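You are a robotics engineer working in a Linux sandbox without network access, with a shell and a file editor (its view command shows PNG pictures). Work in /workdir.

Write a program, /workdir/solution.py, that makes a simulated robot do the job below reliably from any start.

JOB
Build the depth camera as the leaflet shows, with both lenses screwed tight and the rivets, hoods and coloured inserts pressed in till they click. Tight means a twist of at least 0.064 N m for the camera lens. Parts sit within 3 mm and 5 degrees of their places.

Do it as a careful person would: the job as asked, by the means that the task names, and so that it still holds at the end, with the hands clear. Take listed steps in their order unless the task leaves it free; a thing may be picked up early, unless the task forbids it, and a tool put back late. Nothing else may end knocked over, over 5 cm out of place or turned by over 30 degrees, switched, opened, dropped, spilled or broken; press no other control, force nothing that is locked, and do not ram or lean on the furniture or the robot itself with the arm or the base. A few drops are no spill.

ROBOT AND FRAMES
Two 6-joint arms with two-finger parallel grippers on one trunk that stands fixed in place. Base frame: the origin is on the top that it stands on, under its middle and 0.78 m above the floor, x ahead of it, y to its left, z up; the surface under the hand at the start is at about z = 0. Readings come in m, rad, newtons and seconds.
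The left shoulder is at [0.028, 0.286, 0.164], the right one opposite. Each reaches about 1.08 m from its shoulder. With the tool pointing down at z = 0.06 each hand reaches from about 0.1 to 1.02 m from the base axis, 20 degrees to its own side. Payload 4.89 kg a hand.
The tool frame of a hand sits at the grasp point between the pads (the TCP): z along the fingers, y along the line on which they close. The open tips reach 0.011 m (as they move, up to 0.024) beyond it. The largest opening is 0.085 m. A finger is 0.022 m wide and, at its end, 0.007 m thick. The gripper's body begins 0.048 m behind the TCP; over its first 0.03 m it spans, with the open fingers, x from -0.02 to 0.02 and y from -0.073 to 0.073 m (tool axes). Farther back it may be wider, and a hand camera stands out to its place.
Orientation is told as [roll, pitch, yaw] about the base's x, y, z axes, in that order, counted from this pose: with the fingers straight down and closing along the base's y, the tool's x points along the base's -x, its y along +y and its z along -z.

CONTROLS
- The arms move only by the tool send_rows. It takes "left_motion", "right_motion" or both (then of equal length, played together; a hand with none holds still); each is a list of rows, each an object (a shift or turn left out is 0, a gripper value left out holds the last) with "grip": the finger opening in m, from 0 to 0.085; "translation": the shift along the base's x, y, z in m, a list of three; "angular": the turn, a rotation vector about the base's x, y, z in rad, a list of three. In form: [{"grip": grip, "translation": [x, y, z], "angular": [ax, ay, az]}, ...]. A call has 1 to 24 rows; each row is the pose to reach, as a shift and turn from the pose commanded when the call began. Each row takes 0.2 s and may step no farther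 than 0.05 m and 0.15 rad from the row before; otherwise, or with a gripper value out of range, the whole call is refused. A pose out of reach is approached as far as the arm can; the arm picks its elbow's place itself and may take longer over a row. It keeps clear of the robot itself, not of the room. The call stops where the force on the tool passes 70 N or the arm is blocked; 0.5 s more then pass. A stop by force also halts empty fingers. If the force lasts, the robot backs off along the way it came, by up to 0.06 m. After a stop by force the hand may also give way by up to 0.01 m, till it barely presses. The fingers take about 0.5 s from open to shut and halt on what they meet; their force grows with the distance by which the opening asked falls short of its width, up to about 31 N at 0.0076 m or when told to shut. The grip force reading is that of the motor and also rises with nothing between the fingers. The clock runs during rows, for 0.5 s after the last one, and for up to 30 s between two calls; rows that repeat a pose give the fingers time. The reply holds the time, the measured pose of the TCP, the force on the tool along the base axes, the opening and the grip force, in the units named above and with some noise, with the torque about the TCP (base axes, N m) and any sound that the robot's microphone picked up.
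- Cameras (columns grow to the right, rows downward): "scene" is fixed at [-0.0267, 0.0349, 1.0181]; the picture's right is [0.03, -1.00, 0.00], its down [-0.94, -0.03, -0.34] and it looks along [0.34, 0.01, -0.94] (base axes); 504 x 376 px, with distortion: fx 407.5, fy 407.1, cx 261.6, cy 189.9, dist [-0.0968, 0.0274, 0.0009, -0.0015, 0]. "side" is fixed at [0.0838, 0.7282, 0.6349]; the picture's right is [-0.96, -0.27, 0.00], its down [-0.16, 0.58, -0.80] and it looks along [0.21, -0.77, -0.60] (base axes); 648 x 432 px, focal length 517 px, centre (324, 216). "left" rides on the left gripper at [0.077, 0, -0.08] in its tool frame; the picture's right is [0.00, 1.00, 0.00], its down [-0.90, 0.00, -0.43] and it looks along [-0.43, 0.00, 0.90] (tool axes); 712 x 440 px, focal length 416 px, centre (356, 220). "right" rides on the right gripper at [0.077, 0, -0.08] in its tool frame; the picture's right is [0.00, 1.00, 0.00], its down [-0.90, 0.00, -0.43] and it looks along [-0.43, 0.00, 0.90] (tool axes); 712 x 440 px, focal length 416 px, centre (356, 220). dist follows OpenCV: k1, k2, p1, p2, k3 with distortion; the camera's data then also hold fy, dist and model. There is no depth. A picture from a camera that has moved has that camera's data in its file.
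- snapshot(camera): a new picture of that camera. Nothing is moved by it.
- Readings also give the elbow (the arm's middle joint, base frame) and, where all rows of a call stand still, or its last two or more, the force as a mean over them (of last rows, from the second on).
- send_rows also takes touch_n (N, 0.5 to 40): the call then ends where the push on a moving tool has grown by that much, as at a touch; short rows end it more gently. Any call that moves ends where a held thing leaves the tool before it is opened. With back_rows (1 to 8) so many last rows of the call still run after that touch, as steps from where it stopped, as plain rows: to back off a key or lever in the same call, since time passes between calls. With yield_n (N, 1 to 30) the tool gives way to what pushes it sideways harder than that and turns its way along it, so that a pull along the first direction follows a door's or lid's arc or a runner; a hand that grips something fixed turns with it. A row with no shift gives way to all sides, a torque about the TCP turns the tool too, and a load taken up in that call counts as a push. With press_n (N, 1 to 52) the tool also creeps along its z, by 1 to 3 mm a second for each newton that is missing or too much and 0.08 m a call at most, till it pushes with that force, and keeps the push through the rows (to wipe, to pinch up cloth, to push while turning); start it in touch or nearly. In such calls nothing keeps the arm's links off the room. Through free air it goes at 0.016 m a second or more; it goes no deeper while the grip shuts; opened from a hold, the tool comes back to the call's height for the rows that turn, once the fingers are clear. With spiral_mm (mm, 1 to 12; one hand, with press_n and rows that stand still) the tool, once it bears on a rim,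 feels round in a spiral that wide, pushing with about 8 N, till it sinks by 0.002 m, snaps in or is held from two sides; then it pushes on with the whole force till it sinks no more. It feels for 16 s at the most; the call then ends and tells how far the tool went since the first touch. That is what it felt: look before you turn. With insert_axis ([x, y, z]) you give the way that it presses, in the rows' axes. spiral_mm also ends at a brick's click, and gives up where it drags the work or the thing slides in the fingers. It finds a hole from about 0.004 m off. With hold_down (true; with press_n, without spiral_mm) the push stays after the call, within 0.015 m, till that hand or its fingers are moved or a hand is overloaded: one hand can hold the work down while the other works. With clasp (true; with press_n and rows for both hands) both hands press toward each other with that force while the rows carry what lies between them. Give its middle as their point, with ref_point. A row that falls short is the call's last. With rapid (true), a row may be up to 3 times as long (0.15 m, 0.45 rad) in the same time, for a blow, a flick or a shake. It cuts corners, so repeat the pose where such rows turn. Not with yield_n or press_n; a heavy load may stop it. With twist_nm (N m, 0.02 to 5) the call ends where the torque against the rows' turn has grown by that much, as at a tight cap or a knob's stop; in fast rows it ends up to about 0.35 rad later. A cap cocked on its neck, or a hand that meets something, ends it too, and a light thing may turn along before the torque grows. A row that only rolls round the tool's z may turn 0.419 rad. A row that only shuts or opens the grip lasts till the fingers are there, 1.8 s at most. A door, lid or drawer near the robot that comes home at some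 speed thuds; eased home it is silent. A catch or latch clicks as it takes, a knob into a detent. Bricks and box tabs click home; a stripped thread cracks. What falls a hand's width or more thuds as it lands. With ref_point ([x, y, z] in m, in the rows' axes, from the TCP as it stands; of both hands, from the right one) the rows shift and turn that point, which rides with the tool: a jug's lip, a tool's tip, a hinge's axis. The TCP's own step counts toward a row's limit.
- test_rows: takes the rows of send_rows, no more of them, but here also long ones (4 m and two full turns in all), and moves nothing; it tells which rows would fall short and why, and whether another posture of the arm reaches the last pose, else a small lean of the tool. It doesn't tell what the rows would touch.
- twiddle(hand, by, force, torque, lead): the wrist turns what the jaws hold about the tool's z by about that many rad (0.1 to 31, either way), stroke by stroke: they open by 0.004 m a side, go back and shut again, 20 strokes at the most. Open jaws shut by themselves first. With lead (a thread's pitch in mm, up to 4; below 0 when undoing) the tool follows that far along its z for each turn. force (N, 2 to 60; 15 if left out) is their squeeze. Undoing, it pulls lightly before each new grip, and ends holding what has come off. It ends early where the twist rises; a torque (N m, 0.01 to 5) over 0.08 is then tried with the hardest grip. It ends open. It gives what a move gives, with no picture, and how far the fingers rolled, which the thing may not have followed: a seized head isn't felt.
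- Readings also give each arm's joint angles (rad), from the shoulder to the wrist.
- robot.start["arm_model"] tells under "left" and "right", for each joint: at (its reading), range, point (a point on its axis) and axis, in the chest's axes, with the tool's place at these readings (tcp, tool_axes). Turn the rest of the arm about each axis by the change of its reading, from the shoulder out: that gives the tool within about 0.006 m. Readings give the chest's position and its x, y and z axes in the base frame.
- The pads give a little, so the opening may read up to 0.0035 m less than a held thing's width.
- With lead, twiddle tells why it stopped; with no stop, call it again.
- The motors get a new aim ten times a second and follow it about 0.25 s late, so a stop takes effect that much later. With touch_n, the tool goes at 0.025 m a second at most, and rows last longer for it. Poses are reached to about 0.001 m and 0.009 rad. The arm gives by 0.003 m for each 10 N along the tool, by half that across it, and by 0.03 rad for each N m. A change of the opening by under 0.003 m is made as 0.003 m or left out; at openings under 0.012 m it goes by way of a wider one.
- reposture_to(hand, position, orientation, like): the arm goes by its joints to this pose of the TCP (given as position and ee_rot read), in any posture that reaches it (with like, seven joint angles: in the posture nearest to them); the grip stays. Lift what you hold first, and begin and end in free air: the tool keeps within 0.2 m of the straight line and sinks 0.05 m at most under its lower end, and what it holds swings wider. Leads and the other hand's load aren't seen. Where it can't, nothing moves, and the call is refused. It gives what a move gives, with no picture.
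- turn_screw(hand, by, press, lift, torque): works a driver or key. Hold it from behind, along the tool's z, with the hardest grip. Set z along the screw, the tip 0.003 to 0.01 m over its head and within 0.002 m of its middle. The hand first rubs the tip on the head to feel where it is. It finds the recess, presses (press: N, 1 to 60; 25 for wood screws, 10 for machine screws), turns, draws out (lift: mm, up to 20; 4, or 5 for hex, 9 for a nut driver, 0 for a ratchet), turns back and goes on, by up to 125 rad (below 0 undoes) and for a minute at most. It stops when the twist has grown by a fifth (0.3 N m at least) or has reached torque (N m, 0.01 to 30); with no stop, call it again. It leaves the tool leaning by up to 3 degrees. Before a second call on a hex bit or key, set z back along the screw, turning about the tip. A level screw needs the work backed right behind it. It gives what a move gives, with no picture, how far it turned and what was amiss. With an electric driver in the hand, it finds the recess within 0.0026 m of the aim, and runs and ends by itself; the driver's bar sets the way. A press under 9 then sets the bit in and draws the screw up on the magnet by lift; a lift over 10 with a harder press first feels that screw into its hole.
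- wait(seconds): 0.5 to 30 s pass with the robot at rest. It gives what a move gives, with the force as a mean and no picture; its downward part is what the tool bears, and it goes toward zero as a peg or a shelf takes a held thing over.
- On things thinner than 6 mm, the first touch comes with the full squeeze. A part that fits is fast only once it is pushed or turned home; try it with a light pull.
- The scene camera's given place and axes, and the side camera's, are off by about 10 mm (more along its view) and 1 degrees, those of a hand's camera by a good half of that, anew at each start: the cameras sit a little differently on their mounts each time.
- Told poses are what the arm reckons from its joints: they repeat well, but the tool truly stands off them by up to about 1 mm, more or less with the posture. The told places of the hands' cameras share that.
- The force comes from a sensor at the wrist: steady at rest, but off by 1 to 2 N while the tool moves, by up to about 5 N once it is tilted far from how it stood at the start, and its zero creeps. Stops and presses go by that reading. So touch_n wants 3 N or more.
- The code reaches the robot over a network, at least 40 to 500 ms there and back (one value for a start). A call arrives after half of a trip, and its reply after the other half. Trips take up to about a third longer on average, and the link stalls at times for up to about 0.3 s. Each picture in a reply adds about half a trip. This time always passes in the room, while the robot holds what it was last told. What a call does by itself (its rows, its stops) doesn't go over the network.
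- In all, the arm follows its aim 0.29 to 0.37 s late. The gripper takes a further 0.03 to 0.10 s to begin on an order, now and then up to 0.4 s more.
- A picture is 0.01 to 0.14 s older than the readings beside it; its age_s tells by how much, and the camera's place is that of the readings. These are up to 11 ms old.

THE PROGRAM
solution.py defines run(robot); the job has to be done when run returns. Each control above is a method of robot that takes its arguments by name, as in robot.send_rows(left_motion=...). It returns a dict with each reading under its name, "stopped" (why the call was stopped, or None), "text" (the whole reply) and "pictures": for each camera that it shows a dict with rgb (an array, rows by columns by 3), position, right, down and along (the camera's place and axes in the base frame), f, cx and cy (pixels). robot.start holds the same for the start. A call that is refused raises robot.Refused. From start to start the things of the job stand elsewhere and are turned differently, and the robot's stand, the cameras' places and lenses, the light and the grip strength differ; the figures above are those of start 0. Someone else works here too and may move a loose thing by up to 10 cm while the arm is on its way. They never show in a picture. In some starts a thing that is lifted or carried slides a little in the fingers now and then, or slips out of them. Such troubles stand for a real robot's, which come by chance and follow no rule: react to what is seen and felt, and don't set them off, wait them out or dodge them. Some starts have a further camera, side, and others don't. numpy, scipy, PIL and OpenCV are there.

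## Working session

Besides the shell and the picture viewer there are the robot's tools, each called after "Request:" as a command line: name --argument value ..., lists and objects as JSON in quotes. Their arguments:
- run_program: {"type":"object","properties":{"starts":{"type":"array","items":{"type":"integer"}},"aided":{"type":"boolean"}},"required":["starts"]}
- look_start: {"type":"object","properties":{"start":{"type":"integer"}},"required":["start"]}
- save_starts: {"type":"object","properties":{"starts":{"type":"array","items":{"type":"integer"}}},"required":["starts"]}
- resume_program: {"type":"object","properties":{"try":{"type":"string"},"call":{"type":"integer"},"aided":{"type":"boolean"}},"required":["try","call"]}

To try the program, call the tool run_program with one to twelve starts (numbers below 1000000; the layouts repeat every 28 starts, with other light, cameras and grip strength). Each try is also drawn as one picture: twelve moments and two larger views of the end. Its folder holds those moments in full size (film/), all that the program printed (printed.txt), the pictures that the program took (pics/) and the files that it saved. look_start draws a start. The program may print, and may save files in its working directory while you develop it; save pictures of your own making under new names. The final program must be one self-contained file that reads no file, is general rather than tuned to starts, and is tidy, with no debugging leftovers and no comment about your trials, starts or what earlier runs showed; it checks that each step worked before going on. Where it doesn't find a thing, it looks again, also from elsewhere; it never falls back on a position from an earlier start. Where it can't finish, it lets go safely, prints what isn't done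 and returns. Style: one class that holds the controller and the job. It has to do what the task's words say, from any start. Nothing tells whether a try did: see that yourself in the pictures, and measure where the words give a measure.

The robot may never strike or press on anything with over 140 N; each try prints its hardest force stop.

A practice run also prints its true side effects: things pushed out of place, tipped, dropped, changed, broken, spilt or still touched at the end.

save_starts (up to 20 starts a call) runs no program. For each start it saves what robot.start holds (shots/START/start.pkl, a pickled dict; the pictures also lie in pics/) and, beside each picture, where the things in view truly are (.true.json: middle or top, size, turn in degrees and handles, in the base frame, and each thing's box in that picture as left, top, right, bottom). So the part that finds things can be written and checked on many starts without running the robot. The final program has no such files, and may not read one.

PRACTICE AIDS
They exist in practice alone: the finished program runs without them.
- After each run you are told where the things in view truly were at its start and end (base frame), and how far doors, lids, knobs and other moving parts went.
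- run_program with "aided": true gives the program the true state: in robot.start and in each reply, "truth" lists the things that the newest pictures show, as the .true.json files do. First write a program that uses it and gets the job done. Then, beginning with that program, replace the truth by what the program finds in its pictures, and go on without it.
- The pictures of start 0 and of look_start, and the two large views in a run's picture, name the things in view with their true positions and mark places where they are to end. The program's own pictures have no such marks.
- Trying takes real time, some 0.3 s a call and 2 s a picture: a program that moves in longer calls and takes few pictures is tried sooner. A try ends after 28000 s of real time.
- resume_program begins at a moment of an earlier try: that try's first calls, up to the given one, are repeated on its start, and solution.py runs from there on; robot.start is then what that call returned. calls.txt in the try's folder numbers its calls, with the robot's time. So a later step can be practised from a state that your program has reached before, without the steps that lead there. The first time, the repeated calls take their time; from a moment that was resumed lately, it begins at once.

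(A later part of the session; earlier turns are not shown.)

```bash
cd /workdir && sed -n 1,380p src/m_class.py
```

```text
# ---------------------------------------------------------------- the controller and the job

class Setback(Exception):
    """A move or a step that did not come off."""


def other(hand):
    return HANDS[1 - HANDS.index(hand)]


def row_to(start, end, turn):
    return {"translation": (end[:3, 3] - start[:3, 3]).tolist(), "angular": turn.tolist()}


class CameraBuilder:
    """Drives the two arms, keeps track of the parts, and works through the leaflet."""

    def __init__(self, robot):
        self.robot = robot
        self.reading = robot.start
        self.aim = {hand: self.tool(hand) for hand in HANDS}        # the pose last commanded
        self.mount = {hand: CAMERA_MOUNT for hand in HANDS}         # the camera's pose in the tool's axes
        self.cast = {hand: np.zeros(3) for hand in HANDS}           # the camera's colour cast
        self.held = {hand: None for hand in HANDS}
        self.misses = []                                            # the grasps tried in the present step
        self.vetoed = []                                            # and those that the arm would not get to
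        self.clicks = self.setbacks = 0
        self.parts = [Record(model=model, at=None, lost=True, flat=True, seat=None, ready=False, searches=0, misfits=0)
                      for model, _, _ in STEPS]
        self.seats = [Record(model=model, at=pose((x * MM, 0, z * MM)), part=None, hand=None, done=False)
                      for model, x, z in STEPS]
        self.mat = None
        self.rack = None                                            # the circuit board's pose on its risers
        self.floors = joined([])                                    # fixed things on which parts may lie
        self.leaflet = joined([])
        self.keep_out = joined([])
        self.doubtful = joined([])                                  # places where a find came to nothing
        self.random = np.random.default_rng(0)

    # ------------------------------------------------------------ state

    def tool(self, hand):
        turn = Rotation.from_euler("xyz", self.reading[hand + "_ee_rot"]).as_rotvec()
        return pose(self.reading[hand + "_position"], turn) @ POINTING_DOWN

    def joints(self, hand):
        return np.delete(self.reading[hand + "_joint angles"], 2)

    def opening(self, hand):
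        return float(np.clip(self.reading[hand + "_gripper_width"], 0, 0.085))

    def force(self, hand):
        return np.array(self.reading[hand + "_force"])

    def standing(self):
        """The parts that are in the assembly, or on the table at known places."""
        return [part for part in self.parts if (part.seat or not part.lost) and part not in self.held.values()]

    def things(self, *but):
        return joined([solids(part.model.pieces, part.at) for part in self.standing() if part not in but])

    def obstacles(self, *but):
        return joined([self.floors, self.leaflet, self.keep_out, self.things(*but)])

    def supports(self, model):
        """The solids on which a part of this kind may lie."""
        small = [part for part in self.parts if model in LONG_PARTS or part.model in SMALL_PARTS]
        return joined([self.floors, self.things(*small)])

    def assembly(self):
        return [part for part in self.parts if part.seat]

    def host(self, model=None):
        """The long part of the assembly that takes a part of this kind, or else the one that is uppermost."""
        long = [part for part in self.assembly() if part.model in LONG_PARTS and part.model is not model]
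        return long[0] if model in LONG_PARTS else long[-1]

    def place_of(self, seat):
        host = self.host(seat.model)
        return host.at @ inverse(host.seat.at) @ seat.at

    def move_assembly(self, host, at):
        change = at @ inverse(host.at)
        for part in self.assembly():
            part.at, part.lost = change @ part.at, False

    def hand_balls(self, hand, opening=None):
        """Balls that fill out the gripper and what it holds."""
        balls = gripper_balls(self.opening(hand) if opening is None else opening)
        part = self.held[hand]
        if part is None:
            return balls
        points = apply(part.in_hand, bulk(part.model))
        return np.vstack([balls, np.column_stack([points, np.zeros(len(points))])])

    def room(self, hand, joints, balls, bodies, other_joints=None):
        """For each posture: the gap to the solids and the table; negative where the robot is in its own way."""
        joints = np.reshape(joints, (-1, 6))
        gaps = np.full(len(joints), -1.0)
        valid = np.flatnonzero(((joints > JOINT_LOW) & (joints < JOINT_HIGH)).all(1))
        if not len(valid):
            return gaps
        centres, radii, links = arm_balls(hand, joints[valid], balls)
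        other_joints = self.joints(other(hand)) if other_joints is None else other_joints
        other_centres, other_radii, other_links = arm_balls(other(hand), other_joints, self.hand_balls(other(hand)))
        far, near, moving = links >= 6, links <= 2, links > 1
        arm, other_arm = radii > 0.02, other_radii > 0.02
        own = np.minimum.reduce([
            ball_gaps(centres[:, far], radii[far], centres[:, near], radii[near]) - 0.028,
            ball_gaps(centres[:, arm], radii[arm], other_centres[0], other_radii) - 0.028,
            ball_gaps(centres, radii, other_centres[0, other_arm], other_radii[other_arm]) - 0.028])
        centres, radii = centres[:, moving], radii[moving]
        flat = centres.reshape(-1, 3)
        low = np.flatnonzero(centres[..., 2] - radii < 0.33)
        each = np.minimum(centres[..., 2], SIDE_ROOM - np.abs(centres[..., 1])) - radii
        if self.mat is not None:
            aside, ahead, _ = np.moveaxis(apply(inverse(self.mat), centres), 2, 0)
            over_table = np.minimum(TABLE_ROOM[1] - ahead, np.maximum(TABLE_ROOM[0] - np.abs(aside), -ahead))
            each = np.minimum(each, over_table - radii)
        if len(low) and len(bodies):
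            each.flat[low] = np.minimum(each.flat[low], distances(bodies, flat[low]).min(1) - radii[low % len(radii)])
        trunk = (distances(TRUNK, flat).min(1).reshape(each.shape) - radii).min(1) - 0.008
        gaps[valid] = np.where(np.minimum(own, trunk) > 0, each.min(1), -1.0)
        return gaps

    # ------------------------------------------------------------ moves

    def command(self, hand, rows, **options):
        """Sends one call of rows; tells why it stopped, or None."""
        try:
            self.reading = self.robot.send_rows(**{hand + "_motion": rows}, **options)
        except self.robot.Refused as refusal:
            raise Setback("a move was refused: %s" % refusal) from refusal
        self.clicks += bool(re.search("snap|click", str(self.reading.get("heard"))))
        stopped = self.reading["stopped"] or ("out of reach" if "out of reach" in self.reading["text"] else None)
        if stopped or "press_n" in options:
            self.aim[hand] = self.tool(hand)
        if self.held[hand] and "left the tool" in str(stopped):
            self.lose(hand)
        return stopped

    def send(self, hand, poses, grip=None, **options):
        """Takes the tool through these poses; tells why it stopped on the way, or None."""
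        poses = list(poses)
        while poses:
            start, rows = self.aim[hand], []
            while poses and len(rows) < 24 and (not rows or np.linalg.norm(rows[-1]["angular"]) < 2.5):
                at = poses.pop(0)
                rows.append(row_to(start, at, turn_between(start, at)))
                if grip is not None:
                    rows[-1]["grip"] = float(np.clip(grip, 0, 0.085))
            stopped = self.command(hand, rows, **options)
            if stopped:
                return stopped
            if "press_n" not in options:
                self.aim[hand] = at
        return None

    def grip(self, hand, opening):
        self.command(hand, [{"grip": float(np.clip(opening, 0, 0.085))}])

    def glide(self, hand, target, step=0.02, **options):
        return self.send(hand, straight(self.aim[hand], target, step) + [target], **options)

    def nudge(self, hand, shift, step=0.02, **options):
        return self.glide(hand, shifted(self.aim[hand], shift), step, **options)

    def back_off(self, hand, shift, step=0.012):
        """Leaves a contact. In free air the tool stands where it is commanded to, whatever pressed on it before."""
        self.nudge(hand, shift, step)
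        self.aim[hand] = self.tool(hand)

    def settle(self, hand, target, tip, axis=UP, tolerance=0.00025):
        """Brings a point that rides with the tool onto the line along an axis through its place at the target.

        The arm leaves out steps of under half a millimetre, so it steps aside and comes back.
        """
        for attempt in range(8):
            error = apply(target, tip) - apply(self.tool(hand), tip)
            error -= (error @ axis) * axis
            twist = turn_between(self.tool(hand), target)
            if np.linalg.norm(error) < tolerance * (1 + attempt / 8) and np.linalg.norm(twist) < 0.001 * (4 + attempt):
                return
            gain = 1 if np.linalg.norm(error) > MM else 0.5
            aim = shifted(turned(self.aim[hand], apply(self.aim[hand], tip), 0.7 * twist), gain * error)
            aside = shifted(aim, 0.002 * np.sign(error) * (np.abs(error) > tolerance / 2))
            self.send(hand, [aside, aside, aim])

    def lower(self, hand, depth, force=4):
        """Lowers the tool by this much at most, till it touches with this force."""
        unloaded = self.force(hand)
        self.nudge(hand, -depth * UP, 0.0015, touch_n=force)
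        self.ease(hand, unloaded)

    def ease(self, hand, unloaded):
        """Takes most of the push off the tool."""
        push = self.force(hand) - unloaded
        if np.linalg.norm(push) > 4:
            self.nudge(hand, 0.8 * push * GIVE)

    def in_reach(self, hand, poses):
        """Asks the robot, which keeps clear of itself, whether it would take a tool all the way through these poses."""
        start, rows, last = self.aim[hand], [], np.zeros(3)
        for at in poses[::-(len(poses) // 24 + 1)][::-1]:
            turn = turn_between(start, at)
            last = min((turn, turn - 2 * np.pi * unit(turn)), key=lambda one: np.linalg.norm(one - last))
            rows.append(row_to(start, at, last))
        try:
            return "fall short" not in self.robot.test_rows(**{hand + "_motion": rows})["text"]
        except self.robot.Refused:
            return False

    def route(self, hand, target, margin=0.025):
        """Tool poses that lead to the target clear of everything, or None."""
        start, balls, bodies = self.aim[hand], self.hand_balls(hand), self.obstacles()
        first, last = self.joints(hand), joints_for(hand, target)[0]
        at_ends = self.room(hand, [first, last], balls, bodies)
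        if at_ends[1] < 0:
            return None

        def clear(poses):
            joints = np.vstack([first, joints_for(hand, poses)])
            if np.isnan(joints).any() or np.abs(np.diff(joints, axis=0)).max() > 0.5:
                return False
            thirds = np.array([1, 2, 3])[:, None] / 3 * np.diff(joints, axis=0)[:, None]
            joints = (joints[:-1, None] + thirds).reshape(-1, 6)
            places = arm_links(hand, joints)[0][:, :3, 3]
            away = np.linalg.norm(places[:, None] - [start[:3, 3], target[:3, 3]], axis=2)
            wanted = np.minimum(margin, (np.maximum(at_ends, -0.004) - 0.002 + 0.2 * away).min(1))
            gaps = self.room(hand, joints, balls, bodies)
            return ((gaps > wanted) | ((at_ends[0] == -1) & (away[:, 0] < 0.05))).all()

        def ways():
            if np.linalg.norm(target[:3, 3] - start[:3, 3]) < 0.15 and np.abs(last - first).max() < 1:
                yield straight(start, target, 0.03)
            yield sweep(hand, first, last)
            for rises in sorted(itertools.product((0, 0.04, 0.09, 0.16, 0.28), repeat=2), key=sum)[1:]:
                up, over = shifted(start, rises[0] * UP), shifted(target, rises[1] * UP)
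                ends = joints_for(hand, [up, over])
                if not np.isnan(ends).any():
                    yield straight(start, up) + [up] + sweep(hand, *ends) + [over] + straight(over, target)
            vias = (first + last) / 2 + np.random.default_rng(0).normal(0, 1, (400, 6)) * [0.5, 0.4, 0.5, 0.5, 0.3, 0.6]
            vias = vias[self.room(hand, vias, balls, bodies) > 2 * margin]
            for via in sorted(vias, key=lambda via: np.linalg.norm(via - first) + np.linalg.norm(via - last))[:40]:
                for rise in (0.0, 0.07):
                    up, over = shifted(start, rise * UP), shifted(target, rise * UP)
                    ends = joints_for(hand, [up, over])
                    if not np.isnan(ends).any():
                        there, onward = sweep(hand, ends[0], via), sweep(hand, via, ends[1])
                        yield straight(start, up) + there + there[-1:] + onward + straight(over, target)

        return next((poses for poses in itertools.islice(filter(clear, ways()), 8) if self.in_reach(hand, poses)), None)

    def travel(self, hand, target, grip=None):
        poses = self.route(hand, target)
        if poses is None and grip is not None:
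            self.grip(hand, grip)
            poses = self.route(hand, target)
        if poses is None and self.make_way(other(hand)):
            poses = self.route(hand, target)
        if poses is None:
            raise Setback("no clear way for the %s hand" % hand)
        stopped = self.send(hand, poses + [target] * 2, grip)
        self.check_grip(hand)
        if stopped:
            raise Setback("the %s hand stopped on its way: %s" % (hand, stopped))

    def make_way(self, hand):
        """Parks a hand that is out, if its way is clear; tells whether it did."""
        way = np.abs(self.joints(hand) - PARKED).max() > 0.1 and self.route(hand, arm_links(hand, PARKED)[0][0])
        return way and not self.send(hand, way + way[-1:] * 2)

    def retreat(self, hand):
        """Draws an empty hand back a little: along its fingers, or else upward, or else to where there is room."""
        aim = self.aim[hand]
        shifts = [-0.05 * aim[:3, 2], 0.03 * UP] + [0.045 * heading(k * np.pi / 4) + 0.015 * UP for k in range(8)]
        tools = [shifted(aim, shift) for shift in shifts]
        gaps = self.room(hand, joints_for(hand, tools), self.hand_balls(hand), self.obstacles())
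        for k in (0, 1, *(2 + np.argsort(-gaps[2:]))):
            if gaps[k] > -1 and self.in_reach(hand, [tools[k]]):
                return self.back_off(hand, shifts[k])

    def withdraw(self, hand):
        """Draws a hand back toward the robot, just above the height of the leaflet."""
        x, _, z = self.aim[hand][:3, 3]
        self.nudge(hand, max(0, LEAFLET_TOP + 0.032 - z) * UP)
        self.nudge(hand, [min(0, 0.33 - x), 0, 0], 0.035)

    def park(self, hand, swing=PARKED[0]):
        posture = np.array([swing, *PARKED[1:]])
        if np.abs(self.joints(hand) - posture).max() > 0.1:
            self.travel(hand, arm_links(hand, posture)[0][0])

    # ------------------------------------------------------------ looking

    def look(self, hand):
        view = make_view(self.robot.snapshot(camera=hand)["pictures"][hand], hand, self.tool(hand), self.mount[hand])
        view.cast, view.mat = self.cast[hand], self.mat
        arms = [arm_solids(one, self.joints(one), self.opening(one)) for one in HANDS]
        view.blockers = joined([TRUNK, self.leaflet, *arms])
        return view

    def look_past(self, hand):
        """A view in which what the hands hold counts as being in the way."""
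        return behind(self.look(hand), joined([solids(part.model.pieces, self.tool(one) @ part.in_hand)
                                               for one, part in self.held.items() if part]))

    def look_from(self, hand, choices, look=None):
        """A view from the first tool pose of each choice that the hand can take."""
        views = []
        for tools in choices:
            gaps = self.room(hand, joints_for(hand, tools), self.hand_balls(hand), self.obstacles())
            way = next(filter(None, (self.route(hand, tool) for tool, gap in zip(tools, gaps) if gap > 0.015)), None)
            if way:
                self.send(hand, way + way[-1:] * 2)
                views.append((look or self.look_past)(hand))
                self.check_grip(hand)
        return views

    def vantages(self, hand, spots, far, count=250):
        """Free tool poses from which the camera looks at these spots: each with how well and whence it sees them."""
        picture = self.robot.start["pictures"][hand]
        field = np.array([picture["cx"], picture["cy"]]) / picture["f"] * 0.88
        tools = [aiming(tool_down(UP, self.random.uniform(-np.pi, np.pi), self.random.uniform(-0.2, 0.35)),
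                        (self.random.choice(spots) + self.random.choice(spots)) / 2,
                        far * self.random.uniform(0.9, 1.15)) for _ in range(count)]
        postures, bodies = joints_for(hand, tools), self.obstacles()
        gaps = self.room(hand, postures, self.hand_balls(hand), bodies, PARKED)
        screens = joined([TRUNK, arm_solids(other(hand), PARKED, 0.085), bodies[bodies[:, 2] > 0.1]])
        for k in np.flatnonzero(gaps > 0.03):
            camera = tools[k] @ CAMERA_MOUNT
            local = apply(inverse(camera), spots)
            sight = unit(camera[:3, 3] - spots)
            seen = (np.abs(local[:, :2]) < field * local[:, 2:]).all(1)
            seen &= ~hidden(joined([screens, arm_solids(hand, postures[k], self.opening(hand))]), spots, camera[:3, 3])
            worth = np.minimum(1, far / np.linalg.norm(local, axis=1))
            worth *= np.interp(sight[:, 2], [0.45, 0.7, 0.96, 1], [0, 1, 1, 0.5])
            ease = 1 - 0.07 * abs(postures[k, 5]) - 0.8 * max(0, MIRROR[hand][1] * camera[1, 3])
            yield Record(hand=hand, tool=tools[k], joints=postures[k], sight=sight, worth=seen * worth, ease=ease)

    def scan(self, hands, spots, far, sides, most):
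        """Takes pictures, this many at most, that show each of the spots from so many sides."""
        offers = [offer for hand in hands for offer in self.vantages(hand, spots, far)]
        wanted, chosen, views = np.full(len(spots), float(sides)), [], []
        while offers and len(chosen) < most:
            gains = [np.minimum(offer.worth, wanted) @ wanted * offer.ease for offer in offers]
            if max(gains) < 0.02 * len(spots):
                break
            chosen.append(offers.pop(int(np.argmax(gains))))
            wanted = np.maximum(wanted - chosen[-1].worth, 0)
            for offer in offers:
                offer.worth = offer.worth * np.minimum(1, np.linalg.norm(offer.sight - chosen[-1].sight, axis=1) / 0.45)
        while chosen:
            costs = [np.abs(one.joints - self.joints(one.hand)).max() + 9 * hands.index(one.hand) for one in chosen]
            offer = chosen.pop(int(np.argmin(costs)))
            self.park(other(offer.hand))
            views += self.look_from(offer.hand, [[offer.tool]])
        return views

    def close_views(self, hand, tool, point, far):
        """Views of a point from both sides of a tool pose's line of sight, and along it."""
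        views = self.look_from(hand, [[aiming(tool, point, far + back) @ pose((0, aside * far, 0))
                                       for back in (0, 0.03, 0.07, 0.12)] for aside in (-0.33, 0.33, 0)])
        return views if len(views) > 1 else self.scan([hand], point[None], far + 0.06, 2, 2) + views

    def overview(self):
        """Finds the mat, the leaflet and the circuit board roughly, from high above; tells the board's pose."""
        views = []
        for swing in (0.1, -0.15, 0.3):
            for hand in HANDS:
                self.park(hand, swing)
            views += [self.look(hand) for hand in HANDS]
            mat = find_mat(views)
            for view in views if mat is not None else ():
                grid = grid_on(mat, 0.3, 0.11, 0.01)
                tones = sample(view.tone, project(view, grid))[in_sight(view, grid) > 0.5]
                if len(tones) > 100:
                    view.cast = self.cast[view.hand] = np.median(tones - tones[:, 1:2], 0) - WOOD
```

```bash
cd /workdir && sed -n 380,740p src/m_class.py
```

```text
                    view.cast = self.cast[view.hand] = np.median(tones - tones[:, 1:2], 0) - WOOD
            boards = oblongs(views, BOARD, Record(at=mat, half=MAT_AREA), RISER_TOP, 1) if mat is not None else []
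            if boards:
                self.furnish(mat, views)
                self.floors = solids([box(900, 500, 0, 50)], mat)
                return boards[0]
        raise Setback("the mat with the circuit board is not in sight")

    def furnish(self, mat, views):
        """Notes the mat and the leaflet. The hands stay high over whatever else stands beyond the mat."""
        self.mat = mat
        self.leaflet = solids([box(424, 10, -6, 306, 0, 5)], find_leaflet(views, mat).at)
        self.keep_out = solids([box(1400, 300, 0, 66, 0, 345), box(1400, 300, 0, 110, 0, 378)], mat)

    def calibrate(self, hand, board):
        """Finds how the hand's camera sits on its mount from views of the circuit board."""
        views = self.scan([hand], spots_on(board, 0.1, 0.025, 0.05), 0.24, 5, 5)
        found = mount_from_board(views, board) if len(views) > 2 else None
        if not found or found.share < 0.65:
            raise Setback("the %s camera does not make out the circuit board" % hand)
        self.mount[hand] = inverse(views[0].tool) @ views[0].camera
        return [behind(view, joined([])) for view in views], found.at

    def prepare(self):
        """Calibrates the cameras and finds all that is on the table."""
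        board, views = self.overview(), []
        for hand in HANDS:
            seen, board = self.calibrate(hand, board)
            views += seen
        area = Record(at=self.mat, half=MAT_AREA)
        views += self.scan(HANDS[::-1], spots_on(shifted(self.mat, 0.015 * UP), 0.38, 0.18, 0.04), 0.36, 3, 9)
        mat = search(MAT, self.mat, views, spots_on(pose(), 0.02, 0.02, 0.002), np.linspace(-0.05, 0.05, 11)).at
        mat = frame(mat[:3, 3] * [1, 1, 0], mat[:3, 0], UP)
        self.furnish(mat, views)
        for view in views:
            view.mat = mat
        holder = best_of(fit(HOLDER, at, nearest_views(views, at[:3, 3], 6), (6, 4, 2, 1), slack=LEVEL)
                         for at in oblongs(views, HOLDER, area, MAT.height, 6))
        self.rack = shifted(board, (RISER_TOP - board[2, 3]) * UP)
        self.floors = joined([solids(MAT.pieces, mat), solids(RISERS, self.rack)]
                             + ([solids(HOLDER.pieces, holder.at)] if holder and holder.share > 0.55 else []))
        self.parts[1].at, self.parts[1].lost = board, False
        self.identify(views, area, toppled=False)

    def identify(self, views, area, toppled=True):
        """Finds lost parts in these views of an area."""
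        for host in [part for part in self.assembly() if part.lost]:
            raised = solids([box(2000, 2000, 0, (MAT.height + host.seat.at[2, 3]) / MM)], self.mat)
            found = find_long(host.model, views, area, None, raised, False)
            if found and found.share > 0.45:
                self.move_assembly(host, found.at)
        for kinds in (LONG_PARTS, SMALL_PARTS):
            lost = [part for part in self.parts if part.lost and not part.seat and part.model in kinds]
            known, doubtful = joined([self.floors[1:], self.things()]), joined([self.keep_out, self.doubtful])
            models = [part.model for part in lost]
            for found in find_parts(models, views, area, known, doubtful, self.supports(kinds[0]), toppled):
                part = next(part for part in lost if part.lost and part.model is found.model)
                part.at, part.flat, part.lost = found.at, found.flat, False

    def find_on_top(self, part, views):
        """Finds a small part that lies on one of the long parts."""
        known, supports = self.things(), self.supports(part.model)
        long = [one for one in self.standing() if one.model in LONG_PARTS and (not one.seat or one is self.host())]
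        points = np.vstack([spots_on(one.at, 0.09, 0.0225, 0.015) for one in long])
        points[:, 2] = ground_under(supports, points) + part.model.size.min() / 2
        fits = filter(None, (find_small(part.model, point, views, known, supports)
                             for point in points if len(nearest_views(views, point, 3)) == 3))
        found = best_of(one for one in fits if distances(known, middle_of(one)[None]).min() > 0.003)
        if found and found.share > 0.55 and found.merit > 3:
            part.at, part.flat, part.lost = found.at, found.flat, False

    def look_for(self, part):
        """Searches for a lost part: around the place where it last was, then all over the table.

        After a find that came to nothing, the next search starts out wider.
        """
        areas = [(Record(at=self.mat, half=MAT_AREA), 0.33, 10), (Record(at=self.mat, half=(0.56, 0.3)), 0.38, 14)]
        if part.at is not None:
            reach = 0.12 + part.model.radius
            areas.insert(0, (Record(at=pose((*part.at[:2, 3], 0)), half=(reach, reach)), 0.3, 5))
        part.searches += 1
        for area, far, most in areas[(part.searches - 1) % len(areas):]:
            spots = spots_on(shifted(area.at, 0.015 * UP), *area.half, 0.04)
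            hands = [hand for hand in HANDS if not self.held[hand]]
            views = self.scan(hands, spots[distances(self.leaflet, spots).min(1) > 0.01], far, 3, most)
            for loose in self.standing():
                near = nearest_views(views, middle_of(loose), 4)
                if not loose.seat and len(near) > 2:
                    loose.lost = fit(loose.model, loose.at, near, (3, 2, 1), self.things(loose)).share < 0.38
            if views:
                self.identify(views, area)
            if views and part.lost and part.model in SMALL_PARTS:
                self.find_on_top(part, views)
            if not part.lost:
                return
        part.at = part.at if part.seat else None
        raise Setback("the %s is nowhere to be seen" % part.model.name)

    def doubt(self, part, reason):
        """Gives up the place where a part was thought to lie."""
        part.lost, self.doubtful = True, joined([self.doubtful, solids(part.model.pieces, part.at)])
        raise Setback("the %s %s" % (part.model.name, reason))

    def check_kind(self, part, found, views):
        """Makes sure that no other kind of grey part fits the views better; one that does takes this part's place."""
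        loose = [one for one in self.parts if not one.seat and one.model.colour == "grey"]
        kinds = dict.fromkeys(one.model for one in loose if one.model is not part.model)
        rival = best_of(find_small(kind, middle_of(part), views, self.things(part), self.supports(kind))
                        for kind in kinds)
        if rival and rival.share > found.share + 0.04 and rival.merit > max(3.5, 0.6 * found.merit):
            twins = sorted((one for one in loose if one.model is rival.model), key=lambda one: not one.lost)
            for one in [part] + ([] if twins[0].lost else twins):
                one.lost = True
            twins[0].at, twins[0].flat, twins[0].lost = rival.at, rival.flat, False
            raise Setback("what was taken for the %s is a %s" % (part.model.name, rival.model.name))

    def inspect(self, hand, part, tool):
        """Measures a loose part from close by: along the way that a tool pose takes to it, unless that hides it."""
        model, others, supports = part.model, self.things(part), self.supports(part.model)
        middle = middle_of(part)
        self.park(other(hand))
        self.grip(hand, 0.085)
        far, upright = max(0.16, 2.5 * model.radius), frame(middle, tool[:3, 0], -UP)
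        tool = next((one for one in (tool, upright, upright @ pose(turn=np.pi * UP))
                     if not hidden(others, middle[None], (aiming(one, middle, far) @ CAMERA_MOUNT)[:3, 3])[0]), tool)
        views = self.close_views(hand, tool, middle, far)
        if model in LONG_PARTS:
            found = either_way(model, part.at, views, others, supports)
        else:
            same = best_of(resting_fit(model, at, views, others, supports, (5, 3, 2, 1))
                           for at in leanings(model, part.at))
            same.merit *= 1.1 * np.clip(colour_share(same, views) / 0.7, 0.5, 1)
            found = best_of([same, find_small(model, middle, views, others, supports)])
            if model.colour == "grey" and found.share < 0.62:
                self.check_kind(part, found, views)
        unmoved = np.linalg.norm(middle_of(found) - middle) < 0.003
        lately = fit(model, found.at, views[-1:], (2, 1), others, LEVEL)
        if found.merit < (1.5 if unmoved else 2.5) or lately.share < min(0.4, 0.75 * found.share):
            self.doubt(part, "is not where it was")
        part.flat, part.searches = found.flat, 0
        part.at = fit(model, found.at, views, (1.5, 1), others, NEARLY_LEVEL).at if found.flat else found.at

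    def sight_assembly(self, views):
        """Brings the assembly's pose up to date from views of its uppermost long part."""
        host = self.host()
        others = self.things(host)
        at = shifted(host.at, (MAT.height + host.seat.at[2, 3] - host.at[2, 3]) * UP)
        found = find_near(host.model, at, views, others, NEARLY_LEVEL)
        if found.share < 0.45 or fit(host.model, found.at, views[-1:], (2, 1), others, LEVEL).share < 0.35:
            host.lost = True
            raise Setback("the assembly is not where it was")
        self.move_assembly(host, found.at)
        host.searches = 0

    def sight_posts(self, views):
        """Refines the assembly's pose by the posts of the camera back, which guide the other long parts."""
        back = self.parts[0]
        same, reverse = (fit_posts(back.at @ pose(turn=half * UP), views, self.things(back)) for half in (0, np.pi))
        mistaken = len(self.assembly()) == 1 and reverse.share > same.share + 0.15
        self.move_assembly(back, reverse.at if mistaken else same.at)

    # ------------------------------------------------------------ choosing grips and places

    def reachable(self, hand, tools, width, opening, bodies):
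        """For each tool pose: how much room the hand has to come in with this opening and close to this width."""
        tools = np.array(tools)
        gaps = self.room(hand, joints_for(hand, tools), gripper_balls(width), bodies, PARKED)
        for depth in (0, 0.025, 0.05):
            free = np.flatnonzero(gaps > 0)
            joints = joints_for(hand, tools[free] @ pose((0, 0, -depth)))
            gaps[free] = np.minimum(gaps[free], self.room(hand, joints, gripper_balls(opening), bodies, PARKED))
        return gaps

    def effort(self, hand, tools, width, play, bodies):
        """How awkward each tool pose is for a hand; infinite where there is no room for it."""
        tools = np.array(tools)
        gaps = self.reachable(hand, tools, width, min(width + play, 0.085), bodies)
        joints = joints_for(hand, tools)
        costs = (2 * np.arccos(np.clip(-tools[:, 2, 2], -1, 1)) + 0.3 * np.abs(joints[:, 5] - joints[:, 0])
                 + np.interp(gaps, [0, 0.0025, 0.005], [7, 1.5, 0]) + 5 * MIRROR[hand][1] * tools[:, 1, 3])
        return np.where(gaps > 0.0008, costs, np.inf)

    def grasps(self, part, grips, hands, purpose, ignored=()):
        """The ways in which these hands can take a part with these grips, the best first.

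        A single hand is one that stands by the part already, and the robot is asked whether it gets there.
        """
        grips = [grip for grip in grips if (part.at @ grip.tool)[2, 2] < -0.6 and grip.width < 0.07]
        found, bodies = [], self.obstacles(part, *ignored)
        for hand, width, play in itertools.product(hands, {grip.width for grip in grips}, (0.014, 0.006)):
            alike = [grip for grip in grips if grip.width == width]
            tools = [part.at @ grip.tool for grip in alike]
            for grip, tool, cost in zip(alike, tools, self.effort(hand, tools, width, play, bodies)):
                cost += grip.cost + 2 * (play < 0.01) + (len(hands) == 1) * angle_to(self.aim[hand], tool)
                cost += sum(np.interp(angle_to(miss.tool, tool), [0, 0.6], [5, 1])
                            for miss in self.misses if miss.hand == hand)
                if np.isfinite(cost):
                    found.append(Record(hand=hand, part=part, tool=tool, in_hand=inverse(grip.tool), width=width,
                                        opening=width + play, cost=cost, purpose=purpose))
        for grasp in sorted(found, key=lambda grasp: grasp.cost):
            hand, tool = grasp.hand, grasp.tool
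            if any(one.hand == hand and angle_to(one.tool, tool) + 10 * np.abs(one.tool - tool)[:3, 3].max() < 0.2
                   for one in self.vetoed):
                continue
            before = joints_for(hand, tool @ pose((0, 0, -0.05)))[0]
            if len(hands) > 1 or self.in_reach(hand, sweep(hand, self.joints(hand), before) + [tool]):
                yield grasp
            else:
                self.vetoed.append(grasp)

    def seating(self, hand, part, in_hand, width, seat):
        """The turn about its axis with which a part so held goes best into a seat, or None."""
        turns, place = turns_of(part.model), self.place_of(seat)
        tools = np.array([place @ turn @ inverse(in_hand) for turn in turns])
        bodies = self.obstacles(part, *(one for one in self.assembly() if one.model in LONG_PARTS))
        costs = self.effort(hand, tools, width, 0.008, bodies) + 3 * np.abs(tools[:, :3, 1] @ place[:3, 0])
        return turns[np.argmin(costs)] if np.isfinite(costs.min()) else None

    def meetings(self, giver, part, in_hand, width):
        """Poses of the giver's tool at which the other hand can take a part from it, each with that hand's grip."""
        taker, random = other(giver), np.random.default_rng(self.setbacks)
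        grips = grips_from_above(part.model, max(part.model.split + 1.5, part.model.tips))
        fingers = gripper_solids(inverse(in_hand), width)
        balls = gripper_balls(grips[0].width + 0.014)
        grips = [grip for grip in grips if grip.cost == 0
                 and (distances(fingers, apply(grip.tool, balls[:, :3])).min(1) > balls[:, 3] - MM).all()]
        if not grips:
            return
        count = 20000
        places = np.tile(np.eye(4), (count, 1, 1))
        places[:, :3, :3] = Rotation.random(count, random_state=random).as_matrix()
        places[:, :3, 3] = random.uniform([-0.02, -0.15, 0.12], [0.15, 0.15, 0.3], (count, 3))
        places[:, :3, 3] += self.mat[:3, 3] * [1, 0.5, 0]
        picks = random.integers(len(grips), size=count)
        tools = places @ inverse(in_hand), places @ np.array([grip.tool for grip in grips])[picks]
        joints = joints_for(giver, tools[0]), joints_for(taker, tools[1])
        costs = sum(0.4 * np.abs(one[:, 5]) + np.square(one[:, 4] - np.pi / 2) + 2 * np.square(1 + tool[:, 2, 2])
                    for one, tool in zip(joints, tools))
        costs += 8 * places[:, 2, 3] + 2 * np.abs((tools[0][:, :3, 1] * tools[1][:, :3, 1]).sum(1))
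        bodies = self.obstacles(part)
        for k in np.argsort(costs)[:400]:
            way = joints_for(taker, [tools[1][k] @ pose((0, 0, -back)) for back in (0, 0.04, 0.08)])
            out = joints_for(giver, [tools[0][k] @ pose((0, 0, -back)) for back in (0, 0.05)])
            if (self.room(taker, way, balls, bodies, joints[0][k]).min() > 0.025
                    and self.room(giver, out, gripper_balls(width + 0.02), bodies, joints[1][k]).min() > 0.025):
                yield tools[0][k], grips[picks[k]]

    def to_move(self, part, hands, ignored=()):
        """The best grasp that serves to carry a part elsewhere, or None."""
        return next(self.grasps(part, grips_to_move(part.model, part.at), hands, "move", ignored), None)

    def plan(self, part, seat, hands=HANDS):
        """The next grasp that brings a part nearer to its seat; its purpose is "seat", "hand over" or "move"."""
        model, upright = part.model, part.at[2, 2] > 0.8
        best = self.to_move(part, hands) if part.misfits > 1 else None      # put down afresh, it comes to rest level
        if best:
            return best
        if upright and (part.flat or model in LONG_PARTS):
            grasps = itertools.islice(self.grasps(part, grips_from_above(model), hands, "seat"), 40)
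            best = next((grasp for grasp in grasps if model is BACK
                         or self.seating(grasp.hand, part, grasp.in_hand, grasp.width, seat) is not None), None)
        elif part.flat and part.at[2, 2] < 0.5 and model in SMALL_PARTS:
            grasps = itertools.islice(self.grasps(part, grips_from_below(model), hands, "hand over"), 8)
            best = next((grasp for grasp in grasps
                         if any(self.meetings(grasp.hand, part, grasp.in_hand, grasp.width))), None)
        return best or self.to_move(part, hands)

    def clearing(self, part):
        """A grasp on a loose neighbour that is in the way of the fingers that would take a part; or None."""
        loose = [one for one in self.standing() if one is not part and not one.seat]
        wish = self.to_move(part, HANDS, loose)
        for one in loose if wish else ():
            bodies = solids(one.model.pieces, one.at)
            if self.reachable(wish.hand, [wish.tool], wish.width, wish.opening, bodies)[0] < MM:
                grasp = self.to_move(one, HANDS)
                if grasp:
                    return grasp
        return None

    def free_place(self, hand, part, rest, shunned):
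        """A pose on the mat, well clear of other things, at which a hand can put down its part to rest so; or None.

        It keeps far from where the shunned part lay. The circuit board goes back on its risers if they are free.
        """
        model = part.model
        rest = shifted(rest, -apply(rest, model.middle) * [1, 1, 0])
        rest = shifted(rest, (MAT.height - apply(rest, model.points)[:, 2].min()) * UP)
        spots = spots_on(self.mat, 0.29 - model.radius, 0.09, 0.01) * [1, 1, 0]
        wish = self.mat[:3, 3] * [1, 0.3, 0]
        if model in LONG_PARTS:
            yaws = turn_between(rest, self.mat)[2] + np.array([0, np.pi])
        else:
            yaws, wish = np.arange(8) * np.pi / 4, (wish + self.aim[hand][:3, 3]) / 2
        awkward = 4 * np.linalg.norm((spots - wish) * [2, 1, 0], axis=1)
        keep_off = [(SHOULDER * MIRROR[one], 0.25) for one in HANDS] + ([(shunned.at[:3, 3], 0.15)] if shunned else [])
        for point, far in keep_off:
            awkward += 100 * np.maximum(0, far - np.linalg.norm((spots - point)[:, :2], axis=1))
        others = joined([self.floors[1:], self.leaflet, self.things()])
        places, costs = [], []
        if model is BOARD and distances(self.things(), apply(self.rack, bulk(model))).min() > 0.004:
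            places, costs = [self.rack @ pose(turn=half * UP) for half in (0, np.pi)], [0.0, 0.0]
        for yaw in yaws:
            at = pose(turn=yaw * UP) @ rest
            points = apply(at, bulk(model))
            gaps = np.array([distances(others, points + spot).min() for spot in spots])
            cost = 200 * np.maximum(0, 0.045 - gaps) + awkward
            best = [k for k in np.argsort(cost)[:25] if gaps[k] > 0.004]
            places += [shifted(at, spots[k]) for k in best]
            costs += list(cost[best])
        if places:
            tools = np.array(places) @ inverse(part.in_hand)
            costs += 0.5 * self.effort(hand, tools, self.opening(hand), 0.012, self.obstacles()[1:])
        return places[np.argmin(costs)] if places and np.isfinite(costs.min()) else None

    # ------------------------------------------------------------ handling

    def lose(self, hand):
        part, self.held[hand] = self.held[hand], None
        part.at, part.lost = self.tool(hand) @ part.in_hand, True
        raise Setback("the %s is not in the fingers" % part.model.name)

    def check_grip(self, hand):
        """Makes sure that the fingers still stand as far apart as the held part is wide."""
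        part = self.held[hand]
        if part and not -0.0038 < self.opening(hand) - part.width < 0.005:
            self.lose(hand)

    def close_on(self, hand, part, width, anyhow=False):
        """Shuts the fingers on a part, which they centre and square up. With anyhow, a narrower hold will do too."""
        in_hand = inverse(self.tool(hand)) @ part.at
        self.grip(hand, 0)
        if anyhow and 0.4 * width < self.opening(hand) < width:
            width = self.opening(hand)
        closing, middle = in_hand[1, :3], apply(in_hand, part.model.middle)
        nearest = np.argmax(np.abs(closing))
        square = closing * ([1, 1, 0] if part.model.symmetry == 0 and nearest < 2 else np.eye(3)[nearest])
        in_hand = turned(in_hand, middle, np.cross(in_hand[:3, :3] @ unit(square), [0, 1, 0]))
        part.in_hand, part.width, part.tries = shifted(in_hand, (0, -middle[1], 0)), width, 0
        self.held[hand] = part
        self.check_grip(hand)

    def check_hold(self, hand, views):
        """Measures in a hand's own views how far the held part has slid down, or a long one has dipped."""
        part, fingers = self.held[hand], gripper_solids(pose(), self.opening(hand))
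        views = [Record(**{**vars(view), "camera": inverse(view.tool) @ view.camera, "blockers": fingers})
                 for view in views]
        slides = np.arange(-0.5, 9, 0.25)[:, None] * MM * unit(-self.tool(hand)[2, :3] * [1, 0, 1])
        slid = shifted(part.in_hand, slides[np.argmax(edge_scores(part.model, part.in_hand, views, slides))])
        if part.model in LONG_PARTS:
            slid = best_of(fit(part.model, pose(turn=(0, dip, 0)) @ slid, views, (10, 6, 4, 2, 1, 1), slack=IN_PADS)
                           for dip in (0, -0.1, 0.1)).at
        part.in_hand = slid

    def take(self, grasp):
        """Closes the fingers on a part and lifts it."""
        hand, part = grasp.hand, grasp.part
        self.travel(hand, grasp.tool @ pose((0, 0, -0.045)), grasp.opening)
        stopped = (self.glide(hand, grasp.tool @ pose((0, 0, -0.012)), 0.006, touch_n=7)
                   or self.glide(hand, grasp.tool, 0.003, touch_n=6))
        if np.linalg.norm(self.tool(hand)[:3, 3] - grasp.tool[:3, 3]) > 0.003:
            part.lost = stopped != "out of reach"
```

```bash
cd /workdir && sed -n 740,1090p src/m_class.py; cat src/z_run.py
```

```text
            part.lost = stopped != "out of reach"
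            raise Setback("the fingers do not get to the " + part.model.name)
        self.close_on(hand, part, grasp.width, grasp.purpose == "move" and part.model in SMALL_PARTS)
        if grasp.purpose == "seat" and part.model in SMALL_PARTS and self.opening(hand) > grasp.width + 0.0016:
            self.release(hand, 0.01)
            self.doubt(part, "is wider in the fingers than it should be")
        part.ready = grasp.purpose == "seat"
        self.back_off(hand, 0.04 * UP)
        self.check_grip(hand)

    def release(self, hand, play):
        part = self.held[hand]
        part.at, self.held[hand] = self.tool(hand) @ part.in_hand, None
        self.grip(hand, self.opening(hand) + play)

    def set_down(self, hand, shunned=None):
        """Puts what a hand holds on a free place of the mat; a long part that finds none goes back where it was."""
        part = self.held[hand]
        rests = [righted(part.model, part.at, UP)] if part.at[2, 2] > 0.5 else []
        rests += [levelled(part.model, at) for at in (part.at, POINTING_DOWN @ part.in_hand)]
        places = (self.free_place(hand, part, rest, shunned) for rest in rests)
        place = next((place for place in places if place is not None), part.at if part.model in LONG_PARTS else None)
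        if place is None:
            raise Setback("no free place for the " + part.model.name)
        self.travel(hand, shifted(place, 0.02 * UP) @ inverse(part.in_hand))
        self.lower(hand, 0.025)
        self.release(hand, 0.012)
        part.at, part.flat, part.misfits = place, True, 0
        self.back_off(hand, -0.05 * self.aim[hand][:3, 2])

    def drag(self, part):
        """Puts the fingertips on a part that is hemmed in, and draws it toward where there is more room."""
        model = part.model
        points = apply(part.at, model.points[::len(model.points) // 150 + 1])
        on_mat = ground_under(self.floors, points).max() > 0
        others = self.obstacles(part)[int(on_mat):]
        top = np.append(middle_of(part)[:2], points[:, 2].max())

        def awkward(way):
            squeeze = sum(max(0, 0.003 - distances(others, points + share * way).min()) for share in (0.2, 0.6, 1))
            remote = np.linalg.norm((top + way - self.mat[:3, 3]) * [2, 1, 0])
            return 50 * squeeze + remote + 0.02 * self.random.random()

        ways = sorted((far * heading(k * np.pi / 8) for far in (0.02, 0.04) for k in range(16)), key=awkward)
        grasps = [self.to_move(Record(model=model, at=shifted(part.at, way)), HANDS, [part]) for way in ways[:16]]
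        way = ways[np.argmin([awkward(way) + (0.02 * grasp.cost if grasp else 1) for way, grasp in zip(ways, grasps)])]
        tools = np.array([tool_down(top, yaw, lean) @ pose((0, 0, -tip_reach(0.004)))
                          for yaw in np.arange(12) * np.pi / 6 for lean in (0, -0.4, 0.4)])
        costs = np.array([sum(self.effort(hand, shifted(tools, shift), 0.004, 0, self.obstacles(part))
                              for shift in (0 * way, way)) for hand in HANDS])
        if np.isinf(costs.min()):
            self.doubt(part, "cannot be reached where it lies")
        side, best = np.unravel_index(np.argmin(costs), costs.shape)
        hand = HANDS[side]
        self.park(other(hand))
        self.travel(hand, shifted(tools[best], 0.02 * UP), 0.0)
        if self.nudge(hand, -0.03 * UP, 0.0015, touch_n=3):
            self.nudge(hand, way, 0.003, press_n=5)
        self.back_off(hand, 0.05 * UP)
        part.at, part.lost, part.searches = shifted(part.at, way), True, 0

    def hand_over(self, giver):
        """Gives a part that is held by its lower end to the other hand, which takes it from above."""
        part, taker = self.held[giver], other(giver)
        for offer, grip in itertools.islice(self.meetings(giver, part, part.in_hand, part.width), 4):
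            self.travel(giver, offer)
            part.at = self.tool(giver) @ part.in_hand
            self.grip(taker, grip.width + 0.024)
            shifts = (0, -0.04, -0.07), (0, 0.04, -0.07), (-0.01, 0, -0.035)
            views = self.look_from(taker, [[part.at @ grip.tool @ pose(shift)] for shift in shifts], self.look)
            if views:
                break
        else:
            raise Setback("no place to hand over the " + part.model.name)
        self.check_grip(giver)
        found = fit(part.model, part.at, views, (10, 6, 4, 2, 1, 1), slack=(0.004, 0.004, 0.004, 0.005, 0.005, 0.005))
        if found.share < 0.35:
            raise Setback("the %s hand does not make out the %s" % (taker, part.model.name))
        target = found.at @ grip.tool
        self.glide(taker, target @ pose((0, 0, -0.018)), 0.008, grip=grip.width + 0.012)
        self.settle(taker, target, np.array([0, 0, 0.02]), target[:3, 2], 0.0004)
        ahead = (target[:3, 3] - self.tool(taker)[:3, 3]) @ target[:3, 2]
        self.glide(taker, self.aim[taker] @ pose((0, 0, ahead)), 0.003, touch_n=5)
        if np.linalg.norm(target[:3, 3] - self.tool(taker)[:3, 3]) > 0.0025:
            raise Setback("the fingers met each other while handing over the " + part.model.name)
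        given = Record(model=part.model, at=found.at)
        self.close_on(taker, given, grip.width)
        self.release(giver, 0.016)
        part.in_hand, part.width, part.ready, self.held[taker] = given.in_hand, given.width, True, part
        part.at = POINTING_DOWN @ part.in_hand
        self.back_off(giver, -0.05 * self.aim[giver][:3, 2])
        self.check_grip(taker)
        self.park(giver)

    # ------------------------------------------------------------ the steps

    def fetch(self, seat):
        """Gets a part for a seat into a hand, so held that it can be put in; tells the hand."""
        for _ in range(8):
            for hand, part in self.held.items():
                if part:
                    return hand
            parts = [part for part in self.parts if part.model is seat.model and not part.seat]
            missing = [part for part in parts if part.lost and (part.at is not None or all(one.lost for one in parts))]
            if missing:
                self.look_for(missing[0])
            part = max((part for part in parts if not part.lost), key=lambda part: part.flat + part.at[2, 2])
            draft = self.plan(part, seat) or self.clearing(part)
            if not draft:
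                self.drag(part)
                continue
            self.misses.append(draft)       # till it has come off
            self.inspect(draft.hand, draft.part, draft.tool)
            self.misses.pop()
            hands = [draft.hand]
            grasp = self.plan(part, seat, hands) if draft.part is part else self.to_move(draft.part, hands)
            self.misses.append(grasp or draft)
            if not grasp:
                continue
            self.take(grasp)
            if grasp.purpose == "hand over":
                self.hand_over(grasp.hand)
            elif grasp.purpose == "move":
                self.misses.pop()
                self.set_down(grasp.hand, None if grasp.part is part else part)
        raise Setback("no good grip on the " + seat.model.name)

    def put_in(self, hand, seat):
        """Brings the held part into its seat and lets go of it."""
        part, model = self.held[hand], seat.model
        part.tries += 1
        self.park(other(hand))
        turn = self.seating(hand, part, part.in_hand, part.width, seat)
        if turn is None:
            part.tries = np.inf
            raise Setback("the %s cannot be put in as it is held" % model.name)

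        def above(height):
            return shifted(self.place_of(seat) @ turn @ inverse(part.in_hand), height * UP)

        def gap():
            return self.tool(hand)[2, 3] - above(0)[2, 3]

        def sink():
            for force in (4, 8, 11):
                if gap() > allowed:
                    self.lower(hand, gap() + 0.003, force)

        allowed = {BOARD: 0.005, LENS: 0.0055}.get(model, 0.0022)
        entry, across = model.entry * MM, unit(above(0)[:3, 1] * [1, 1, 0])
        if model in LONG_PARTS:
            ways = [[shifted(above(entry + up), side * aside * across) for up in (0.055, 0.09, 0.14)
                     for aside in (0.11, 0.085)] for side in (-1, 1)]
        else:
            ways = [[shifted(above(entry + up), aside * across) for up in (0.035, 0.06, 0.09)]
                    for aside in (-0.05, 0.05, 0)]
        views = self.look_from(hand, ways)
        self.sight_assembly(views)
        if model in LONG_PARTS:
            self.sight_posts(views)
        self.check_hold(hand, views)
        self.travel(hand, above(entry + 0.015))
        self.glide(hand, above(entry + 0.004), 0.004)
        self.settle(hand, above(0), part.in_hand[:3, 3])
        unloaded, seat.clicks = self.force(hand), self.clicks
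        sink()
        if gap() > min(allowed, entry - 0.0032):        # so near the height of the rim, it may be standing on it
            self.command(hand, [{}] * 3, press_n=9, spiral_mm=3 + part.tries, insert_axis=[0, 0, -1])
            self.ease(hand, unloaded)
            sink()
        self.check_grip(hand)
        if gap() > allowed:
            self.back_off(hand, (entry + 0.02 - gap()) * UP, 0.005)
            raise Setback("the %s does not go in" % model.name)
        self.release(hand, 0.009)
        part.at, part.seat, seat.part = self.place_of(seat) @ turn, seat, part
        self.back_off(hand, (model.height + 0.02) * UP)

    def confirm(self, seat, taps=2):
        """Makes sure by sight that a part sits in its seat; a long part that hangs at one end is pressed down there."""
        part, model, hand = seat.part, seat.model, seat.hand
        self.park(other(hand))
        self.grip(hand, 0.085)
        middle = middle_of(part)
        tool = self.aim[hand] if np.linalg.norm(self.aim[hand][:3, 3] - middle) < 0.2 else tool_down(middle)
        views = self.close_views(hand, tool, middle, max(0.16, 2.3 * model.radius))
        if model in LONG_PARTS:
            others = self.things(part)
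            found = find_near(model, part.at, views, others, FREE)
            found = max((fit(model, found.at @ pose(turn=half * UP), views, (2, 1), others) for half in (0, np.pi)),
                        key=lambda one: fit_posts(one.at, views, others).share if model is BACK else one.merit)
            corners = apply(found.at, [[x, y, 0] for x in (-0.1, 0.1) for y in (-0.02, 0.02)])
            rises, askew = corners[:, 2] - MAT.height - seat.at[2, 3], angle_between(found.at[:3, 0], part.at[:3, 0])
            in_line = askew < 0.1 and np.abs(found.at - part.at)[:2, 3].max() < 0.003
            seated = rises.max() < 0.0035 and (model is BACK or askew < 0.5)
            if in_line and taps and found.share > 0.5 and 0.0035 <= rises.max() < 0.018:
                end = 0.066 if rises[2:].max() > rises[:2].max() else -0.066
                face = model.pieces[1 if model is BOARD else 0]
                self.press_on(hand, apply(found.at, [end, 0, face[2] + face[5]]), 0.0, [6], self.clicks)
                return self.confirm(seat, taps - 1)
        else:
            self.sight_assembly(views)
            found = best_of(fit(model, shifted(part.at, up * UP), views, (4, 2, 1, 1), self.things(part), IN_SEAT)
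                            for up in (0, 0.003, model.entry * MM))
            off = found.at[:3, 3] - part.at[:3, 3]
            seated = np.abs(off[:2]).max() < 0.0025 and off[2] < (0.0058 if model is LENS else 0.0022)
        if found.share < 0.4 or not seated:
            part.at, part.flat, part.seat, seat.part = found.at, False, None, None
            part.misfits += 1
            raise Setback("the %s does not sit in its place" % model.name)
        if model in LONG_PARTS:
            self.move_assembly(part, levelled(model, found.at))

    def press_on(self, hand, point, opening, forces, clicks):
        """Presses the fingertips on a point, harder each time, till more than so many clicks have been heard."""
        tools = [tool_down(point + tip_reach(opening) * UP, yaw) for yaw in np.arange(24) * np.pi / 12]
        costs = self.effort(hand, tools, opening, 0, self.obstacles(*self.assembly()))
        costs += [2 * abs(tool[:3, 1] @ self.host().at[:3, 0]) + angle_to(self.aim[hand], tool) for tool in tools]
        tool = tools[np.argmin(costs)]
        self.travel(hand, shifted(tool, 0.025 * UP), opening)
        self.glide(hand, shifted(tool, 0.005 * UP), 0.005)
        self.settle(hand, tool, np.zeros(3), tolerance=0.0005)
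        if self.nudge(hand, -0.009 * UP, 0.001, touch_n=3):
            for force in forces:
                self.command(hand, [{}] * 8, press_n=force)
                if self.clicks > clicks:
                    break
        self.back_off(hand, 0.06 * UP)

    def press_home(self, seat):
        """Presses a part in till it clicks."""
        part, model = seat.part, seat.model
        opening = 0.026 if model is HOOD else 0.0
        self.press_on(seat.hand, apply(part.at, model.height * UP), opening, (18, 34, 50, 52), seat.clicks)
        if self.clicks == seat.clicks:
            raise Setback("the %s does not click" % model.name)
        part.at = shifted(part.at, -MM * UP)

    def twist(self, hand, readings=1):
        """The torque about the vertical, as the mean of the last reading and of further ones at rest."""
        moments = [self.reading[hand + "_moment"][2]]
        for _ in range(readings - 1):
            self.reading = self.robot.wait(seconds=0.5)
            moments.append(self.reading[hand + "_moment"][2])
        return np.mean(moments)

    def screw_home(self, seat):
        """Turns a lens clockwise, stroke by stroke, till it is tight."""
        hand, axis = seat.hand, self.place_of(seat)[:3, 3]
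        height = axis[2] + LENS.tips * MM + tip_reach(LENS.size[1])
        yaws = np.arange(-80, 81) * TURN_STEP
        tools = [tool_down((*axis[:2], height), -yaw) for yaw in yaws]
        rolls = np.abs(joints_for(hand, tools)[:, 5] - joints_for(hand, tools[80])[0, 0])
        room = self.reachable(hand, tools, LENS.size[1], LENS.size[1] + 0.01, self.obstacles(*self.assembly())) > 0.01
        strokes = [(start, count) for count in (23, 18, 12) for start in range(len(tools) - count)
                   if room[start:start + count + 1].all()
                   and np.abs(np.diff(rolls[start:start + count + 1])).max() < 0.3]
        if not strokes:
            raise Setback("no room to turn the camera lens")
        start, count = min(strokes, key=lambda stroke: rolls[stroke[0]:stroke[0] + stroke[1] + 1].max() - stroke[1])
        self.travel(hand, shifted(tools[start], 0.03 * UP), LENS.size[1] + 0.012)
        rise, snug, tight = 0.003, False, False
        for _ in range(700 // count):
            target = shifted(tools[start], rise * UP)
            self.aim[hand] = self.tool(hand)
            self.glide(hand, target, 0.006)
            self.settle(hand, target, np.zeros(3), tolerance=0.0004)
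            untwisted, unloaded = self.twist(hand, 4 if snug else 1), self.force(hand)
            self.grip(hand, 0)
            if abs(self.opening(hand) - LENS.size[1]) > 0.004:
                raise Setback("the camera lens is not between the fingers")
            if snug:
                twists = []
                while snug and not tight and len(twists) < 25:
                    self.command(hand, [{"angular": [0, 0, -0.04]}] * 2, press_n=5)
                    twists.append(self.twist(hand) - untwisted)
                    tight = twists[-1] > 1.6 * TIGHT or (len(twists) > 2 and np.mean(twists[-3:]) > TIGHT)
                    snug = len(twists) < 4 or np.mean(twists[-4:]) > 0.045
            else:
                rows = [{"angular": [0, 0, -TURN_STEP * min(k + 1, count)]} for k in range(count + 1)]
                snug = self.command(hand, rows, press_n=5, twist_nm=0.055) or self.twist(hand) - untwisted > 0.06
            self.ease(hand, unloaded)
            self.grip(hand, LENS.size[1] + 0.01)
            if tight:
                return self.back_off(hand, 0.05 * UP)
            rise = max(0.0, rise - angle_to(target, self.tool(hand)) / (2 * np.pi) * MM)
        raise Setback("the camera lens does not get tight")

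    def fill(self, seat):
        """Does one step of the leaflet, or what is left of it."""
        for host in [part for part in self.assembly() if part.lost]:
            self.look_for(host)
        if seat.part:
            seat.hand = other(seat.hand)        # takes over where the first did not finish
        elif seat.model is BACK:
            seat.hand = self.fetch(seat)
            part = self.held[seat.hand]
            self.set_down(seat.hand, part if part.misfits else None)
            part.seat, seat.part = seat, part
        else:
            seat.hand = self.fetch(seat)
            self.put_in(seat.hand, seat)
        self.confirm(seat)
        if seat.model in (*INSERTS, HOOD):
            self.press_home(seat)
        elif seat.model is LENS:
            self.screw_home(seat)
        seat.done, self.misses, self.vetoed = True, [], []

    def recover(self, keep=True):
        """Frees the hands after a setback. With keep, a part that is still held well stays in its hand."""
        for hand in sorted(HANDS, key=lambda hand: bool(self.held[hand])):
            part = self.held[hand]
            if part and not (keep and part.ready and part.tries < 2):
                self.make_way(other(hand))
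                self.set_down(hand)
            elif not part and np.abs(self.joints(hand) - PARKED).max() > 0.3:
                self.grip(hand, self.opening(hand) + 0.01)
                self.retreat(hand)

    def persist(self, action, tries):
        """Tries an action till it comes off; tells whether it did."""
        for attempt in range(tries):
            try:
                if attempt:
                    self.recover()
                action()
                return True
            except (Setback, ValueError) as setback:        # ValueError: a calculation had nothing to go on
                print("Setback:", setback)
                self.setbacks += 1
        return False

    def build(self):
        for hand in HANDS:
            self.withdraw(hand)
        if self.persist(self.prepare, 3):
            all(self.persist(lambda: self.fill(seat), 10) for seat in self.seats)
        if not all(seat.done for seat in self.seats):
            self.persist(lambda: self.recover(keep=False), 3)
        for hand in HANDS:
            self.persist(lambda: self.park(hand), 2)
        left = [seat.model.name for seat in self.seats if not seat.done]
        print("Not done: " + ", ".join(left) if left else "The depth camera is built.")


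def run(robot):
    CameraBuilder(robot).build()
```

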